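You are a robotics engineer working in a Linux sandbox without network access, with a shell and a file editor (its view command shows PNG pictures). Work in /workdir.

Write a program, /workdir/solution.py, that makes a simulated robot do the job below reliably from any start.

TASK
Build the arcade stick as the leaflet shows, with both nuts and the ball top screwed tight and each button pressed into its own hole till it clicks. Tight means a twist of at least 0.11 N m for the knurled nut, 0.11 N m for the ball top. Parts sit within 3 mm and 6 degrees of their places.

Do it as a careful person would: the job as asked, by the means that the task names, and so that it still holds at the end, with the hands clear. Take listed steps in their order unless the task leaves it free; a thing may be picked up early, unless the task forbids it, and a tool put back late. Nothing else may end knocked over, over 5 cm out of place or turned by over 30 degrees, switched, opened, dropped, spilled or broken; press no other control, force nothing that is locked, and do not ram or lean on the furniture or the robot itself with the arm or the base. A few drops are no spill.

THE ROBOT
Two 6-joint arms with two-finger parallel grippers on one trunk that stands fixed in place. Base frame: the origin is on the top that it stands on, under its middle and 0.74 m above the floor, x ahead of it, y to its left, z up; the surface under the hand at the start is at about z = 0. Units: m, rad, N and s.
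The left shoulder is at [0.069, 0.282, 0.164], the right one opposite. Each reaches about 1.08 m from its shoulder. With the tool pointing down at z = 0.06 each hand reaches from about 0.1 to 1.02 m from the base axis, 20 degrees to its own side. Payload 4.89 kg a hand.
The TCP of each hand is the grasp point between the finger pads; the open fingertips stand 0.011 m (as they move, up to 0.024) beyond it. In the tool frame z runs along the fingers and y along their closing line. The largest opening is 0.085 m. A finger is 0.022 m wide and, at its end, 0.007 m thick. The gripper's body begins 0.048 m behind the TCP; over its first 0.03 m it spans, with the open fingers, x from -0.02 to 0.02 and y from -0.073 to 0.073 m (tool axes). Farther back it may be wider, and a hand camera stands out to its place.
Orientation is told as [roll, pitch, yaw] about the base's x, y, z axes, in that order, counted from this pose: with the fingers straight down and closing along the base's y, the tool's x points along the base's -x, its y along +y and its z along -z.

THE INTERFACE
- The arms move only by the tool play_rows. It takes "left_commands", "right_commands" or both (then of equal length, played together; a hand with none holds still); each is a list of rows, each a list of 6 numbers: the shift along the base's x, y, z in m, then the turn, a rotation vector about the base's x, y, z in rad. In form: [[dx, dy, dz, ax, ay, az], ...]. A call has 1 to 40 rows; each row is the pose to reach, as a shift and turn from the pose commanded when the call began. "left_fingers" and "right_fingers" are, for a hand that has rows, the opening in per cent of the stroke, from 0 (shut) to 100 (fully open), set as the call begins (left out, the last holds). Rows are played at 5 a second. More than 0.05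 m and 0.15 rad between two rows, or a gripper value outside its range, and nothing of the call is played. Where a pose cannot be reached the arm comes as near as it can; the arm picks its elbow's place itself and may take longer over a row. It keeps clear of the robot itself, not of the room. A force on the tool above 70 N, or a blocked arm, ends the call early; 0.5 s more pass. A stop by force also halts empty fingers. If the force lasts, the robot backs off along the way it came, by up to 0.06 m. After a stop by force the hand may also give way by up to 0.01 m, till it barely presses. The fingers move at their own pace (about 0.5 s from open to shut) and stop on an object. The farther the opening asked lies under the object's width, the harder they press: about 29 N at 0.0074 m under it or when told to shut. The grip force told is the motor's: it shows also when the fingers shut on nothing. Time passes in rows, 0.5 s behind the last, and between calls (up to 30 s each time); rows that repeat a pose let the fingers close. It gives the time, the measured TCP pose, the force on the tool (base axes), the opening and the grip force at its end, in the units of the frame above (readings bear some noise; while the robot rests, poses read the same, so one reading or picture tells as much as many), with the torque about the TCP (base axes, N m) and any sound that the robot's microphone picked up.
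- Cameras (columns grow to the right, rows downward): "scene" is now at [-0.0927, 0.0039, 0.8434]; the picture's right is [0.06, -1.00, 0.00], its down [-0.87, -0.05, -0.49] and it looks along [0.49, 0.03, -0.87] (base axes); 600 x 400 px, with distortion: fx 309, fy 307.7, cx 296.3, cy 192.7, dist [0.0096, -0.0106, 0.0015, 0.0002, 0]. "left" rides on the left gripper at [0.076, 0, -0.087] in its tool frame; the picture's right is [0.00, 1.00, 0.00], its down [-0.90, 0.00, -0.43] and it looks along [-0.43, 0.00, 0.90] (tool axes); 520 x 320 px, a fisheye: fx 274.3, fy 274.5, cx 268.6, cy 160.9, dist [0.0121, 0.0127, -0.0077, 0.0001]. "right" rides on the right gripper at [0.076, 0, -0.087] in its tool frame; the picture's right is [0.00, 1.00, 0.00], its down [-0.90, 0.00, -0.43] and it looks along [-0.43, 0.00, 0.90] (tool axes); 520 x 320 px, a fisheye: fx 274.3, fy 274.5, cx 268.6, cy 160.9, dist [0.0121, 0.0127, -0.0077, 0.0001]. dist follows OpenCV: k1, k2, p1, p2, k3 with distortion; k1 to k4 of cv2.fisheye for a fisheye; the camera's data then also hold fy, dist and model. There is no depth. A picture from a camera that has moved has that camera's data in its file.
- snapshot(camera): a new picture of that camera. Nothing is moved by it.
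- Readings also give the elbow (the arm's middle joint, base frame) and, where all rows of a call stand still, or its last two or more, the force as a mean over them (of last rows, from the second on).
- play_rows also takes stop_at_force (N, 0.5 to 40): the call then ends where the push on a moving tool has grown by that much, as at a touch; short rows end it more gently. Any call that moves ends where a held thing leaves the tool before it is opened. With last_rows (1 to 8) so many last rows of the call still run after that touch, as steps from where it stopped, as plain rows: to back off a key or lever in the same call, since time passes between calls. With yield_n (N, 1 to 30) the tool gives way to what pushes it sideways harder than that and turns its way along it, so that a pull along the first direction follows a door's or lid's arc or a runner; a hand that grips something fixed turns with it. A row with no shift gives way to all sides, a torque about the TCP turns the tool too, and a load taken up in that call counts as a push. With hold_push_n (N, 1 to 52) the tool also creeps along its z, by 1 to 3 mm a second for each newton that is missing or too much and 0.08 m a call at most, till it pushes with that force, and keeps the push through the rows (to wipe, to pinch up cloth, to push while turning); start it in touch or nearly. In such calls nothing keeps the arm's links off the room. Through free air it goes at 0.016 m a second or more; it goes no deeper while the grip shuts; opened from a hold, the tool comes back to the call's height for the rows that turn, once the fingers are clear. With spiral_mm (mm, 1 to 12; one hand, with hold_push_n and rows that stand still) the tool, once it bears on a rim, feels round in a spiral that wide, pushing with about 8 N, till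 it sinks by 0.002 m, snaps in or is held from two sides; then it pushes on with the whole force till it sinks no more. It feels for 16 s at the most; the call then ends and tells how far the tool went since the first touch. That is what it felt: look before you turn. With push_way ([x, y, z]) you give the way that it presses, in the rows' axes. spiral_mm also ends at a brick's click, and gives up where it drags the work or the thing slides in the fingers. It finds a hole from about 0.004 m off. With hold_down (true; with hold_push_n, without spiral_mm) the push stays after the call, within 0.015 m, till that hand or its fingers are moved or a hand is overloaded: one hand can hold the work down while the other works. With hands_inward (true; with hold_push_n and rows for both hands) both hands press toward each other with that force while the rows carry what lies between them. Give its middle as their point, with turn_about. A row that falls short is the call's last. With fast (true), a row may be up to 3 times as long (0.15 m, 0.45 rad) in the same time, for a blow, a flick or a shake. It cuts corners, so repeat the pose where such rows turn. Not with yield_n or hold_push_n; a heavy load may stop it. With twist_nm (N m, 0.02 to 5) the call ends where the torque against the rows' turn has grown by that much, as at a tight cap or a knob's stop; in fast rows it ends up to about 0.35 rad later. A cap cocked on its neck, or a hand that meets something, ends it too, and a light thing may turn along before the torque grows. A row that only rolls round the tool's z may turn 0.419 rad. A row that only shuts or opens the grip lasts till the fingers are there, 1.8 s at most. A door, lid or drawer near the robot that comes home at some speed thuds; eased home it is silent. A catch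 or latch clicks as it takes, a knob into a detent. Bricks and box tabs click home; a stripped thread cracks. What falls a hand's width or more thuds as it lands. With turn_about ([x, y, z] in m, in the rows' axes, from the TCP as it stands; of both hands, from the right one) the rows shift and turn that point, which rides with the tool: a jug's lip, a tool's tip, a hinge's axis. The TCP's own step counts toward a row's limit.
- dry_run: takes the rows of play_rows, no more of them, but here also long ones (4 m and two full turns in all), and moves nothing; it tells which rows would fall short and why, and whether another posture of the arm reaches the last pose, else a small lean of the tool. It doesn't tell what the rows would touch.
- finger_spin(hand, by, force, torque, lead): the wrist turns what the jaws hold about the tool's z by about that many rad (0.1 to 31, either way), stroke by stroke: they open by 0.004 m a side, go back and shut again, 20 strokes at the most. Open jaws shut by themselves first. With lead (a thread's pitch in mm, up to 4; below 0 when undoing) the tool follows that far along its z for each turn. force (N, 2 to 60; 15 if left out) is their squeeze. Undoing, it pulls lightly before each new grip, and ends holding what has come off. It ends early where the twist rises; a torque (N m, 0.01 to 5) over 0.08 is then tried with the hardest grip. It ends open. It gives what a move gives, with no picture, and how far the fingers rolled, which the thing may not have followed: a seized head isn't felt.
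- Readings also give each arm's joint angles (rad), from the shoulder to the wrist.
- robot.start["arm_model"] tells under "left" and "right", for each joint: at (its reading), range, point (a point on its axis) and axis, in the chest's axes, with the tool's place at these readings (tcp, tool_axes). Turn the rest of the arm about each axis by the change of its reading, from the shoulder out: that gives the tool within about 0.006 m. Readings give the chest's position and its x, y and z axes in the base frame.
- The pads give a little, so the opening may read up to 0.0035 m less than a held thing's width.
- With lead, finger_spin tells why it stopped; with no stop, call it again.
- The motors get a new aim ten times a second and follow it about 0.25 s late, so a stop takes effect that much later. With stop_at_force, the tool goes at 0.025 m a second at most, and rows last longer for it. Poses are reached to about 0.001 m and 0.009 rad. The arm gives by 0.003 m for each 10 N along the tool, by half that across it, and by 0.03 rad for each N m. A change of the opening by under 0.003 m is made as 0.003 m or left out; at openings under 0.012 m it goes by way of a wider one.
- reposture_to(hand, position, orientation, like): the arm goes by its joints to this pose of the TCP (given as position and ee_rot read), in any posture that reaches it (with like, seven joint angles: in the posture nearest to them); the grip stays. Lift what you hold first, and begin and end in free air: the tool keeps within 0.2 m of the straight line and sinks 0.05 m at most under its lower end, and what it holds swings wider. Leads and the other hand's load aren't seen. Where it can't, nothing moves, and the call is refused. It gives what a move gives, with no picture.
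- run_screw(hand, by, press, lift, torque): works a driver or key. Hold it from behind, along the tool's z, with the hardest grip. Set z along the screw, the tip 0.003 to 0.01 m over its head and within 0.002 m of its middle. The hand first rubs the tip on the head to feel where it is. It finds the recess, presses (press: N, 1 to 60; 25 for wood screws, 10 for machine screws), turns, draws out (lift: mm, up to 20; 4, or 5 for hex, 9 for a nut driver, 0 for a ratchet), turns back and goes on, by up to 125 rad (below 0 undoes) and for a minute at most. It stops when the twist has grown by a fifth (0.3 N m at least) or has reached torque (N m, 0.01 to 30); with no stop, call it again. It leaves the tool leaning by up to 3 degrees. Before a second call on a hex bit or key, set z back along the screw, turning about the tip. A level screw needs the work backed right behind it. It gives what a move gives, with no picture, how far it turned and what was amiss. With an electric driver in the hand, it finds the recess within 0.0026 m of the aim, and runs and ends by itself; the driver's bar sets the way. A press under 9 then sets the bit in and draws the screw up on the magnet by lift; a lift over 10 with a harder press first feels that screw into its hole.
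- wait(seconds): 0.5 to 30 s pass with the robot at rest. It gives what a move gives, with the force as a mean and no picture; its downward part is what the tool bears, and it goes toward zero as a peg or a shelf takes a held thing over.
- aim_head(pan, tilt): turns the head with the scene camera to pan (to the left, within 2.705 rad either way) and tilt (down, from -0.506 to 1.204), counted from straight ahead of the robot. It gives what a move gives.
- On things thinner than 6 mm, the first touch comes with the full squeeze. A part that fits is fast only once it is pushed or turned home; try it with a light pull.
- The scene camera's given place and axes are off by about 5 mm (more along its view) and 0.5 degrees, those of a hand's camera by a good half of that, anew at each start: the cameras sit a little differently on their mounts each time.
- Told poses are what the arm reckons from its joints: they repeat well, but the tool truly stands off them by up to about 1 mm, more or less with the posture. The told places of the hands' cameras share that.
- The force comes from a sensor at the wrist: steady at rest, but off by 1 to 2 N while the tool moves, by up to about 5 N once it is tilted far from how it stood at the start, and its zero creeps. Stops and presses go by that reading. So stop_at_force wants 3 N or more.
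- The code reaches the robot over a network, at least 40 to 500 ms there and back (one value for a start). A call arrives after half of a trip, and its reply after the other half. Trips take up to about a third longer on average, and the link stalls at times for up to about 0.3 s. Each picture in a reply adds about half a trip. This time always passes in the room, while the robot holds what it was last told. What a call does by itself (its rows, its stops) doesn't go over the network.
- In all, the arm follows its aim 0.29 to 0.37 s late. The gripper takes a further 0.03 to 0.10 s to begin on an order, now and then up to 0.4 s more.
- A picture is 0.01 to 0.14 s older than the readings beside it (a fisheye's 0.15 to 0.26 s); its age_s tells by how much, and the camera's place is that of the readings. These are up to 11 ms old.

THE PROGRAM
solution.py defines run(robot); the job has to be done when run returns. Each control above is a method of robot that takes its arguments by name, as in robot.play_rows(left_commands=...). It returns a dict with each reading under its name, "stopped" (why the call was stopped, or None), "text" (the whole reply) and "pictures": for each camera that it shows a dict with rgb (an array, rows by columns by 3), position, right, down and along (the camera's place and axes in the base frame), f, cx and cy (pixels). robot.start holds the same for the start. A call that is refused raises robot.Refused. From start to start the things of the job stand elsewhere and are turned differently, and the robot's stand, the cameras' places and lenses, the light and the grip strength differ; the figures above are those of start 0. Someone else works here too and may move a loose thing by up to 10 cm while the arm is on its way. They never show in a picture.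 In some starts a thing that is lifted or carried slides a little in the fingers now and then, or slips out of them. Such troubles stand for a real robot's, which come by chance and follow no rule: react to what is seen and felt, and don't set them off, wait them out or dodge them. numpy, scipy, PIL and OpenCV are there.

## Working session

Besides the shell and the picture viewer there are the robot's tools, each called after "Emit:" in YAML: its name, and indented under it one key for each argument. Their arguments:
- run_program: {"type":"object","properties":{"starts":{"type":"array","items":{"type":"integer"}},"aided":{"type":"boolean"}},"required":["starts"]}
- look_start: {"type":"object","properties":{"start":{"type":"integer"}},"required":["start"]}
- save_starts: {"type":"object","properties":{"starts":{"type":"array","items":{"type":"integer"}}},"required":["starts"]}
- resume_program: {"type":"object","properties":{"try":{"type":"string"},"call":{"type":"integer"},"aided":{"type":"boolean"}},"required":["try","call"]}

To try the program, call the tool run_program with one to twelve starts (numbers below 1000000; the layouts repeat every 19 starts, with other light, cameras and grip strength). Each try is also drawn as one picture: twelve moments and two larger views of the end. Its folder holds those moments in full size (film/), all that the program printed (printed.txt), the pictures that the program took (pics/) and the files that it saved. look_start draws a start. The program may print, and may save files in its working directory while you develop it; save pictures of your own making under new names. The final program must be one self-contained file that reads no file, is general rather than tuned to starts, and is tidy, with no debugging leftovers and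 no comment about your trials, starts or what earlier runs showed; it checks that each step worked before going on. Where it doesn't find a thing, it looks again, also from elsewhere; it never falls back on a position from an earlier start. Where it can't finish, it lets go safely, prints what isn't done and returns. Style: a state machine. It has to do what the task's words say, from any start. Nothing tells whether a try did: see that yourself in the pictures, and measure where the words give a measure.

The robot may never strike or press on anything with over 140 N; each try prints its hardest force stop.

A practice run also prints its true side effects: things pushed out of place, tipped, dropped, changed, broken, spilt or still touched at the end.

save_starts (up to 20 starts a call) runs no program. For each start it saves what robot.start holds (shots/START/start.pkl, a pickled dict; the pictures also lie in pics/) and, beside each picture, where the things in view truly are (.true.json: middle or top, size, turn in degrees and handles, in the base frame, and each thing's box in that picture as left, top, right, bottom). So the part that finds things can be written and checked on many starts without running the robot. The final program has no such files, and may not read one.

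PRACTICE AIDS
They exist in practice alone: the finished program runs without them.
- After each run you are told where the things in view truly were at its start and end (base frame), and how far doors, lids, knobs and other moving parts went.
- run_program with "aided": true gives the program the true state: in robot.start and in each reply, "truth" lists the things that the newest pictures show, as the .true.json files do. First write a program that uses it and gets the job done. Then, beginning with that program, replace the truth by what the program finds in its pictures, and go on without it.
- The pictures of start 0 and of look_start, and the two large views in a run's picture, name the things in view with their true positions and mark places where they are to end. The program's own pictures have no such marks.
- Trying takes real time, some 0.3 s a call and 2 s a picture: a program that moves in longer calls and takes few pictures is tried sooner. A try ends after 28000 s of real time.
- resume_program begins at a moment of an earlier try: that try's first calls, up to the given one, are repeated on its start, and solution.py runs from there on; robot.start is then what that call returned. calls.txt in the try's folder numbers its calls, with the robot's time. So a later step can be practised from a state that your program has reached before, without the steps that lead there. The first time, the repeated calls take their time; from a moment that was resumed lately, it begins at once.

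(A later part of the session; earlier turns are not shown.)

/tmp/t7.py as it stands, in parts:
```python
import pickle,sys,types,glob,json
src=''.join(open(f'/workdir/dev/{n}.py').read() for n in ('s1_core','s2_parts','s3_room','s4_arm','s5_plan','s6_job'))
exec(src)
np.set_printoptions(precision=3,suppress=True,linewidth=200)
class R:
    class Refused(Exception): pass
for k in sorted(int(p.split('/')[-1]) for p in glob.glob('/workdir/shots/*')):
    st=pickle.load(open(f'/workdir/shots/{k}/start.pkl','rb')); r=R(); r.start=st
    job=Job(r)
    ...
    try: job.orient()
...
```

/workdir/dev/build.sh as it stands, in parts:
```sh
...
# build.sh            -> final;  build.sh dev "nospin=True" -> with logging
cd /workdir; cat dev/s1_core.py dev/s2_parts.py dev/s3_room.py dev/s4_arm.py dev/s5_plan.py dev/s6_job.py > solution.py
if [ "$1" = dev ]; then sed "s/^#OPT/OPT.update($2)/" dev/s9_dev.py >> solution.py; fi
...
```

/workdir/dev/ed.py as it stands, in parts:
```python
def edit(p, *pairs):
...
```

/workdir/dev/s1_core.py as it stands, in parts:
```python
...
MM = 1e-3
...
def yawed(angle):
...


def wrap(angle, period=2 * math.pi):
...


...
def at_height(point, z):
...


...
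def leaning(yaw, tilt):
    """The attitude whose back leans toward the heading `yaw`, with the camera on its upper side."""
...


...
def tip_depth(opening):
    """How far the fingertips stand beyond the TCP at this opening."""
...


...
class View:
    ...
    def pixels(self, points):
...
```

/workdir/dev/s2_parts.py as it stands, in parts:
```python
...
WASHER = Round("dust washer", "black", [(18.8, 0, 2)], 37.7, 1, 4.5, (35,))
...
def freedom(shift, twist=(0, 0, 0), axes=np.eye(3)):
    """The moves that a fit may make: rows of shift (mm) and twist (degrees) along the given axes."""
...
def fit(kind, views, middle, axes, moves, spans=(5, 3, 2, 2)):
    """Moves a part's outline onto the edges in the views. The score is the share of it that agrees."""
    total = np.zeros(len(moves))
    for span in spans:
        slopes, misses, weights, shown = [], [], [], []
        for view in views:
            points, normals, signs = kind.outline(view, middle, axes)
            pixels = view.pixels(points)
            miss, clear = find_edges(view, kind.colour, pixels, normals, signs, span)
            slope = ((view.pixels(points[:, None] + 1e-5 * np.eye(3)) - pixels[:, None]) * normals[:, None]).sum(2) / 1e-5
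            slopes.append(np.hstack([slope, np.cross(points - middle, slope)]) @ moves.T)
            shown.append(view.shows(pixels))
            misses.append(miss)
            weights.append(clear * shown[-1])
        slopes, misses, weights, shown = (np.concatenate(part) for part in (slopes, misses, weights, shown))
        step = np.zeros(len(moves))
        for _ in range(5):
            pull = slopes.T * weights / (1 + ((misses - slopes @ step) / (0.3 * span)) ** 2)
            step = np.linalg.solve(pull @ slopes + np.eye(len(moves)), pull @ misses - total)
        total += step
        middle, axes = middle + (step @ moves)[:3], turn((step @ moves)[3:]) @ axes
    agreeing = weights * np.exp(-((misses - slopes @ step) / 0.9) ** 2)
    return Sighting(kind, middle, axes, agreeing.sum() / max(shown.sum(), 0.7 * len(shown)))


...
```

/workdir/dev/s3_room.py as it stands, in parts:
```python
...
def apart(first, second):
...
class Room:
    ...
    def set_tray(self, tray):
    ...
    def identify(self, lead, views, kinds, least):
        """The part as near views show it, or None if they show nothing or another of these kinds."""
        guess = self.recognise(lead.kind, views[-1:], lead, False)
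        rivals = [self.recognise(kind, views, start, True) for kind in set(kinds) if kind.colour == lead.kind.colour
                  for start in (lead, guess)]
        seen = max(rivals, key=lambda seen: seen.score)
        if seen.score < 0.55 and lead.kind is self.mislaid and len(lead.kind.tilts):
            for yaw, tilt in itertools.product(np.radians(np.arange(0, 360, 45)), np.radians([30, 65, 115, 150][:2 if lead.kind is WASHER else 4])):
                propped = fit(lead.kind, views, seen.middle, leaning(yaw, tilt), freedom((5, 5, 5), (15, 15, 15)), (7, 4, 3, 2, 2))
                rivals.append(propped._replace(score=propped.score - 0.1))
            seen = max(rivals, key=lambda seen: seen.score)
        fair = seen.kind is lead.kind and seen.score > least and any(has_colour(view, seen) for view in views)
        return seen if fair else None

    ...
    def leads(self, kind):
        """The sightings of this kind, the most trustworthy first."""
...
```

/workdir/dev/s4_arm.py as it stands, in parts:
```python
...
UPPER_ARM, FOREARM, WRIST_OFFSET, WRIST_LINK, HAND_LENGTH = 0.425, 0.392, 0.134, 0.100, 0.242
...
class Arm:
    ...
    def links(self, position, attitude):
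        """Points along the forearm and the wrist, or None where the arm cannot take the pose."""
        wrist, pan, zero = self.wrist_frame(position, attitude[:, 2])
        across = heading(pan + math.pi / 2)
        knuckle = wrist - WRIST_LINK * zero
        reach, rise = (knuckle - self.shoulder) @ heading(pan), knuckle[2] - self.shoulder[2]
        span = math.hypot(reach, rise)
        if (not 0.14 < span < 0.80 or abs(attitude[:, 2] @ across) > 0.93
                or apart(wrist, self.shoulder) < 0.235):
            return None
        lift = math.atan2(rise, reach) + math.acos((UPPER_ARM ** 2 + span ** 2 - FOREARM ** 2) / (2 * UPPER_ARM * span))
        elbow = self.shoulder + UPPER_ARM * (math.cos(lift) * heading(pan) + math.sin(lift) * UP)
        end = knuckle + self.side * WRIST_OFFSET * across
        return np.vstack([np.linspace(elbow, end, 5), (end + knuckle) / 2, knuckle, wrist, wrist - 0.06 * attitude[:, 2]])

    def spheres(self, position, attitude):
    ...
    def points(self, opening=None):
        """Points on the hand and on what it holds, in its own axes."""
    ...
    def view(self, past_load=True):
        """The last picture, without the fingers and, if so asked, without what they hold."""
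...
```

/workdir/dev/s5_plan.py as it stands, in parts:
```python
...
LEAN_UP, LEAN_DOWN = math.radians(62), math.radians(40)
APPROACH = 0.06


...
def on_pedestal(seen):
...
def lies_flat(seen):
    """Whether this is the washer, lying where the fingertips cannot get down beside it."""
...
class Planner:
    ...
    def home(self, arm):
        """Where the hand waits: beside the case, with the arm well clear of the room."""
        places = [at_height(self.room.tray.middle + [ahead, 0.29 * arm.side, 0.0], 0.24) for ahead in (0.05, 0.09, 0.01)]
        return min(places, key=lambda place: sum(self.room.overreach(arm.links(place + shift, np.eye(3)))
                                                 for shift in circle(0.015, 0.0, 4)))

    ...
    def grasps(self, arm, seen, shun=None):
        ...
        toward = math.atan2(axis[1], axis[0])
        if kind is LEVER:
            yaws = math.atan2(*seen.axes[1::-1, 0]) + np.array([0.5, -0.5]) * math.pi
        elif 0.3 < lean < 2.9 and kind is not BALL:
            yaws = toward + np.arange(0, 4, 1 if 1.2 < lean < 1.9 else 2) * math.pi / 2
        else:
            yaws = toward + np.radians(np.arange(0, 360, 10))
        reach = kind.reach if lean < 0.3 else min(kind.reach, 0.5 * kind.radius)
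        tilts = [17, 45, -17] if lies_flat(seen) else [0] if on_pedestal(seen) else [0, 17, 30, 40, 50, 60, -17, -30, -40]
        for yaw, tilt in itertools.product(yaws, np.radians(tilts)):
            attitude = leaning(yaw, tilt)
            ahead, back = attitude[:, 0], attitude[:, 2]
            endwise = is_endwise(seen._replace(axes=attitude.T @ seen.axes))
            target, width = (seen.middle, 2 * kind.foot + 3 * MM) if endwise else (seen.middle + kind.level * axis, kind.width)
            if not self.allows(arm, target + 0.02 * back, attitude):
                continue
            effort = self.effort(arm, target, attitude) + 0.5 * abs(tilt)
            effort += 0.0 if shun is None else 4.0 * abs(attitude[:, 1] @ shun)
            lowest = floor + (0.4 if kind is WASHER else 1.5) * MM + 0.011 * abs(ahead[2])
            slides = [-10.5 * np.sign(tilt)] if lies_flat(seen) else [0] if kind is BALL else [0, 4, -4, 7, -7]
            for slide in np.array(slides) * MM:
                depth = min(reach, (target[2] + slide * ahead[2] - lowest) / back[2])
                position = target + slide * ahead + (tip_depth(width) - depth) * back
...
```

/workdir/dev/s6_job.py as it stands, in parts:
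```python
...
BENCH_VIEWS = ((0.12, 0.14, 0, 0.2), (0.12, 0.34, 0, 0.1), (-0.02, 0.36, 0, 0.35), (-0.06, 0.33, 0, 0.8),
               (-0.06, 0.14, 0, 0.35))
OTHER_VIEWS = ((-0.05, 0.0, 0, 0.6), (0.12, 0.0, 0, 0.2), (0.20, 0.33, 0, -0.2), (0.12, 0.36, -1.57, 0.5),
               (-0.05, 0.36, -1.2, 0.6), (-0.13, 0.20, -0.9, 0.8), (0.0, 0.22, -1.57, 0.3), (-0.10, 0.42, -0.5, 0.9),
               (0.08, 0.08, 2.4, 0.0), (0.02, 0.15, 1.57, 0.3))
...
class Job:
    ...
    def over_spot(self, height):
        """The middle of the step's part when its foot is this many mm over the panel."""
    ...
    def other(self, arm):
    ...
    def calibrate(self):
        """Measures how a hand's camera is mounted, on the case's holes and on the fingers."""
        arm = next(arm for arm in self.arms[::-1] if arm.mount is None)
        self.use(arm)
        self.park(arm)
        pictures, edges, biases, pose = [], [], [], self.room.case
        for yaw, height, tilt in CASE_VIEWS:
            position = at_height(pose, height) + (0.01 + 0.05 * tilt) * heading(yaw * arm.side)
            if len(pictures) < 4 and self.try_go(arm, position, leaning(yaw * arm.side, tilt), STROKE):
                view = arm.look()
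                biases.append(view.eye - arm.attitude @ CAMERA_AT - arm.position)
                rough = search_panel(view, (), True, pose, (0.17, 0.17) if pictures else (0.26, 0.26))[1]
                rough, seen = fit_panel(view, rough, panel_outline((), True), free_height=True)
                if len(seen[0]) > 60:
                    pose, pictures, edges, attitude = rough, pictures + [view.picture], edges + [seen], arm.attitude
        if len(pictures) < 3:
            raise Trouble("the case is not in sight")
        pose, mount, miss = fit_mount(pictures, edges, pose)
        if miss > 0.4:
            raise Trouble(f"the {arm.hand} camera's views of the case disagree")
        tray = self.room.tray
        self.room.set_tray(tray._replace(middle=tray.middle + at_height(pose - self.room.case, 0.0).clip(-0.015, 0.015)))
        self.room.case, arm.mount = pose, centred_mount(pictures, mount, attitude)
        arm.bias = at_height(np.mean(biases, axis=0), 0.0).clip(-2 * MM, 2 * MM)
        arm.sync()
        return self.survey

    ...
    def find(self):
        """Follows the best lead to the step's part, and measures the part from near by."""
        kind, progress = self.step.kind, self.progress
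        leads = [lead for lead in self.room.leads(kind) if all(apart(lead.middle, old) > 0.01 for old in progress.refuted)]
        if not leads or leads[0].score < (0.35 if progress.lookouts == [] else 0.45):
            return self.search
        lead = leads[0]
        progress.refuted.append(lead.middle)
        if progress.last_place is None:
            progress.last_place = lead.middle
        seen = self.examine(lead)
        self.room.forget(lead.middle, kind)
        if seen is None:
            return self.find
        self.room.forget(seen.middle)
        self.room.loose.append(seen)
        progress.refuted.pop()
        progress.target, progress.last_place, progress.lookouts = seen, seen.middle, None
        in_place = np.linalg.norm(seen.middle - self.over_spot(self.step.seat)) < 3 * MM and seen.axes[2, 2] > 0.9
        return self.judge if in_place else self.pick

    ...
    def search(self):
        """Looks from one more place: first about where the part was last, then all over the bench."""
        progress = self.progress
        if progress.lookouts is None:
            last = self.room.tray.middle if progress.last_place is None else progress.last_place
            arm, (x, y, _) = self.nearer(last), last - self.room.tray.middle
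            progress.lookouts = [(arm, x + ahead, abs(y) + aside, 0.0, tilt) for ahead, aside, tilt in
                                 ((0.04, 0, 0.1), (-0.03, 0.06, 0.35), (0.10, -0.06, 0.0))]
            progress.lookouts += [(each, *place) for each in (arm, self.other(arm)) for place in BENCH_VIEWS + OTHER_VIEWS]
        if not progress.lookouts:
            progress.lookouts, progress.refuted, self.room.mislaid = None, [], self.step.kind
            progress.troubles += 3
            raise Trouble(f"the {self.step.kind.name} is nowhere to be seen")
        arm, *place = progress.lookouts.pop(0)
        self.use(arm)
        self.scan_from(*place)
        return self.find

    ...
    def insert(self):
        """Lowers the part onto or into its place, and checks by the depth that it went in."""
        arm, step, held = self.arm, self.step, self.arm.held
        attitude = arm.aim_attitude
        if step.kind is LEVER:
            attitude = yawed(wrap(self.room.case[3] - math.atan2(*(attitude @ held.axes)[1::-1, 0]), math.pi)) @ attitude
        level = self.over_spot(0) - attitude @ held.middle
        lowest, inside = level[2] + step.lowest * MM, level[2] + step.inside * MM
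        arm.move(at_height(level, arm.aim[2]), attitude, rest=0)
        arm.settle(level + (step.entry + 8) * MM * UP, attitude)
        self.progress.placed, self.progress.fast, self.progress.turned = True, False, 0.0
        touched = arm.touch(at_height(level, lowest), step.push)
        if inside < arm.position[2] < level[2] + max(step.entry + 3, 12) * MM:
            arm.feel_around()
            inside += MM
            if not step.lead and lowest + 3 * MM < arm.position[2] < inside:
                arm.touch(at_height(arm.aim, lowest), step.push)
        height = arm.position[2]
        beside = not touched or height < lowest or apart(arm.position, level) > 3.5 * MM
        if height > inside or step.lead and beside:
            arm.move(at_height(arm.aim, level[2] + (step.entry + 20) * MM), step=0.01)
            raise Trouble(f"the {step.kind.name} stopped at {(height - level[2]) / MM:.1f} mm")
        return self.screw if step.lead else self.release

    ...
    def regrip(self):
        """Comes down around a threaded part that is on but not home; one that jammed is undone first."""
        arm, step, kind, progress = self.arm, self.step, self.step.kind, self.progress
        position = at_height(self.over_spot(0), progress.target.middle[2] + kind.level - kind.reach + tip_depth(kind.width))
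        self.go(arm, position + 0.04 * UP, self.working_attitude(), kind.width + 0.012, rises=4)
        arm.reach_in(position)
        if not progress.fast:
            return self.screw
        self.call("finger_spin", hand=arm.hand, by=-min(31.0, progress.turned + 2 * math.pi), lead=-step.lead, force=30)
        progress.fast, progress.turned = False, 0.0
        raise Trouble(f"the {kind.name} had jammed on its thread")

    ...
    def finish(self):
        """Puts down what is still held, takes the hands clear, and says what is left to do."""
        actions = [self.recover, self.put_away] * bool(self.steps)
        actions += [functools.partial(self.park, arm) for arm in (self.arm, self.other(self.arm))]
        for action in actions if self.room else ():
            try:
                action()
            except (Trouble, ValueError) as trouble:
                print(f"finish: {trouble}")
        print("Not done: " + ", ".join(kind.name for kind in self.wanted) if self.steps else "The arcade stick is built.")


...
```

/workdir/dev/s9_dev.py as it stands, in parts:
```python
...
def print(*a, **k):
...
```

```bash
cd /workdir/dev; python3 - <<'E'
from ed import edit
edit('s2_parts.py',
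("""            slope = ((view.pixels(points[:, None] + 1e-5 * np.eye(3)) - pixels[:, None]) * normals[:, None]).sum(2) / 1e-5
""","""            shifts = (view.pixels(points[:, None] + 1e-5 * np.eye(3)) - pixels[:, None]) / 1e-5
            slope = (shifts * normals[:, None]).sum(2)
"""))
edit('s3_room.py',
(("            for yaw, tilt in itertools.product(np.radians(np.arange(0, 360, 45))","                rivals.append(propped"),
"""            tilts = (30, 65) if lead.kind is WASHER else (30, 65, 115, 150)
            moves = freedom((5, 5, 5), (15, 15, 15))
            for yaw, tilt in itertools.product(np.radians(np.arange(0, 360, 45)), np.radians(tilts)):
                propped = fit(lead.kind, views, seen.middle, leaning(yaw, tilt), moves, (7, 4, 3, 2, 2))
"""))
edit('s4_arm.py',
("""        lift = math.atan2(rise, reach) + math.acos((UPPER_ARM ** 2 + span ** 2 - FOREARM ** 2) / (2 * UPPER_ARM * span))
""","""        bend = math.acos((UPPER_ARM ** 2 + span ** 2 - FOREARM ** 2) / (2 * UPPER_ARM * span))
        lift = math.atan2(rise, reach) + bend
"""),
("""        return np.vstack([np.linspace(elbow, end, 5), (end + knuckle) / 2, knuckle, wrist, wrist - 0.06 * attitude[:, 2]])
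""","""        flange = wrist - 0.06 * attitude[:, 2]
        return np.vstack([np.linspace(elbow, end, 5), (end + knuckle) / 2, knuckle, wrist, flange])
"""))
edit('s5_plan.py',
("""        places = [at_height(self.room.tray.middle + [ahead, 0.29 * arm.side, 0.0], 0.24) for ahead in (0.05, 0.09, 0.01)]
""","""        places = [at_height(self.room.tray.middle + [x, 0.29 * arm.side, 0.0], 0.24) for x in (0.05, 0.09, 0.01)]
"""),
("""        tilts = [17, 45, -17] if lies_flat(seen) else [0] if on_pedestal(seen) else [0, 17, 30, 40, 50, 60, -17, -30, -40]
""","""        tilts = FLAT_TILTS if lies_flat(seen) else (0,) if on_pedestal(seen) else GRASP_TILTS
"""),
("APPROACH = 0.06\n","""# The leans (degrees) that are tried for a grasp, and for pinching the washer off the floor.
GRASP_TILTS, FLAT_TILTS = (0, 17, 30, 40, 50, 60, -17, -30, -40), (17, 45, -17)
APPROACH = 0.06
"""),
("""            target, width = (seen.middle, 2 * kind.foot + 3 * MM) if endwise else (seen.middle + kind.level * axis, kind.width)
""","""            target = seen.middle if endwise else seen.middle + kind.level * axis
            width = 2 * kind.foot + 3 * MM if endwise else kind.width
"""))
edit('s6_job.py',
("""        tray = self.room.tray
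        self.room.set_tray(tray._replace(middle=tray.middle + at_height(pose - self.room.case, 0.0).clip(-0.015, 0.015)))
""","""        tray, shift = self.room.tray, at_height(pose - self.room.case, 0.0).clip(-0.015, 0.015)
        self.room.set_tray(tray._replace(middle=tray.middle + shift))
"""),
("""        leads = [lead for lead in self.room.leads(kind) if all(apart(lead.middle, old) > 0.01 for old in progress.refuted)]
""","""        leads = [lead for lead in self.room.leads(kind)
                 if all(apart(lead.middle, old) > 0.01 for old in progress.refuted)]
"""),
("""            progress.lookouts += [(each, *place) for each in (arm, self.other(arm)) for place in BENCH_VIEWS + OTHER_VIEWS]
""","""            progress.lookouts += [(each, *place) for each in (arm, self.other(arm))
                                  for place in BENCH_VIEWS + OTHER_VIEWS]
"""),
("""            attitude = yawed(wrap(self.room.case[3] - math.atan2(*(attitude @ held.axes)[1::-1, 0]), math.pi)) @ attitude
""","""            yaw = math.atan2(*(attitude @ held.axes)[1::-1, 0])
            attitude = yawed(wrap(self.room.case[3] - yaw, math.pi)) @ attitude
"""),
("""        position = at_height(self.over_spot(0), progress.target.middle[2] + kind.level - kind.reach + tip_depth(kind.width))
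""","""        tips = progress.target.middle[2] + kind.level - kind.reach
        position = at_height(self.over_spot(0), tips + tip_depth(kind.width))
"""),
("""        print("Not done: " + ", ".join(kind.name for kind in self.wanted) if self.steps else "The arcade stick is built.")
""","""        left = ", ".join(kind.name for kind in self.wanted)
        print(f"Not done: {left}" if left else "The arcade stick is built.")
"""))
E
cd /workdir; dev/build.sh; awk 'length>120 {print FILENAME": "FNR": "length}' dev/s[1-6]*.py; timeout 500 python3 /tmp/t7.py | tail -8; dev/build.sh dev ""
```

```text
37 [ 0.325 -0.102] 0.76 l [0.533 0.175 0.295] roll 0.2 intr 0.000 home [0.415 0.188 0.24 ] allows 1 route 1 | r [ 0.614 -0.429  0.276] roll 0.3 intr 0.009 home [ 0.375 -0.392  0.24 ] allows 1 route 1
40 [0.307 0.008] 0.93 l [0.503 0.248 0.268] roll 0.1 intr 0.000 home [0.357 0.298 0.24 ] allows 1 route 1 | r [ 0.581 -0.185  0.288] roll -0.2 intr 0.000 home [ 0.357 -0.282  0.24 ] allows 1 route 1
41 [ 0.362 -0.055] 0.71 l [0.619 0.398 0.319] roll -0.2 intr 0.039 home [0.412 0.235 0.24 ] allows 1 route 1 | r [ 0.55  -0.112  0.339] roll -0.3 intr 0.000 home [ 0.412 -0.345  0.24 ] allows 1 route 1
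42 [ 0.38  -0.097] 0.73 l [0.538 0.161 0.325] roll 0.2 intr 0.000 home [0.43  0.193 0.24 ] allows 1 route 1 | r [ 0.633 -0.381  0.311] roll 0.2 intr 0.000 home [ 0.43  -0.387  0.24 ] allows 1 route 1
59 [0.317 0.001] 0.72 l [0.552 0.277 0.307] roll 0.0 intr 0.000 home [0.367 0.291 0.24 ] allows 1 route 1 | r [ 0.525 -0.197  0.365] roll -0.2 intr 0.000 home [ 0.367 -0.289  0.24 ] allows 1 route 1
78 [ 0.328 -0.004] 0.92 l [0.509 0.236 0.278] roll 0.1 intr 0.000 home [0.378 0.286 0.24 ] allows 1 route 1 | r [ 0.541 -0.148  0.285] roll -0.3 intr 0.000 home [ 0.378 -0.294  0.24 ] allows 1 route 1
97 [ 0.317 -0.002] 0.75 l [0.578 0.307 0.277] roll -0.0 intr 0.000 home [0.367 0.288 0.24 ] allows 1 route 1 | r [ 0.551 -0.11   0.294] roll -0.3 intr 0.000 home [ 0.367 -0.292  0.24 ] allows 1 route 1
116 [0.313 0.013] 0.91 l [0.513 0.227 0.321] roll 0.1 intr 0.000 home [0.363 0.303 0.24 ] allows 1 route 1 | r [ 0.529 -0.187  0.282] roll -0.2 intr 0.000 home [ 0.363 -0.277  0.24 ] allows 1 route 1
```

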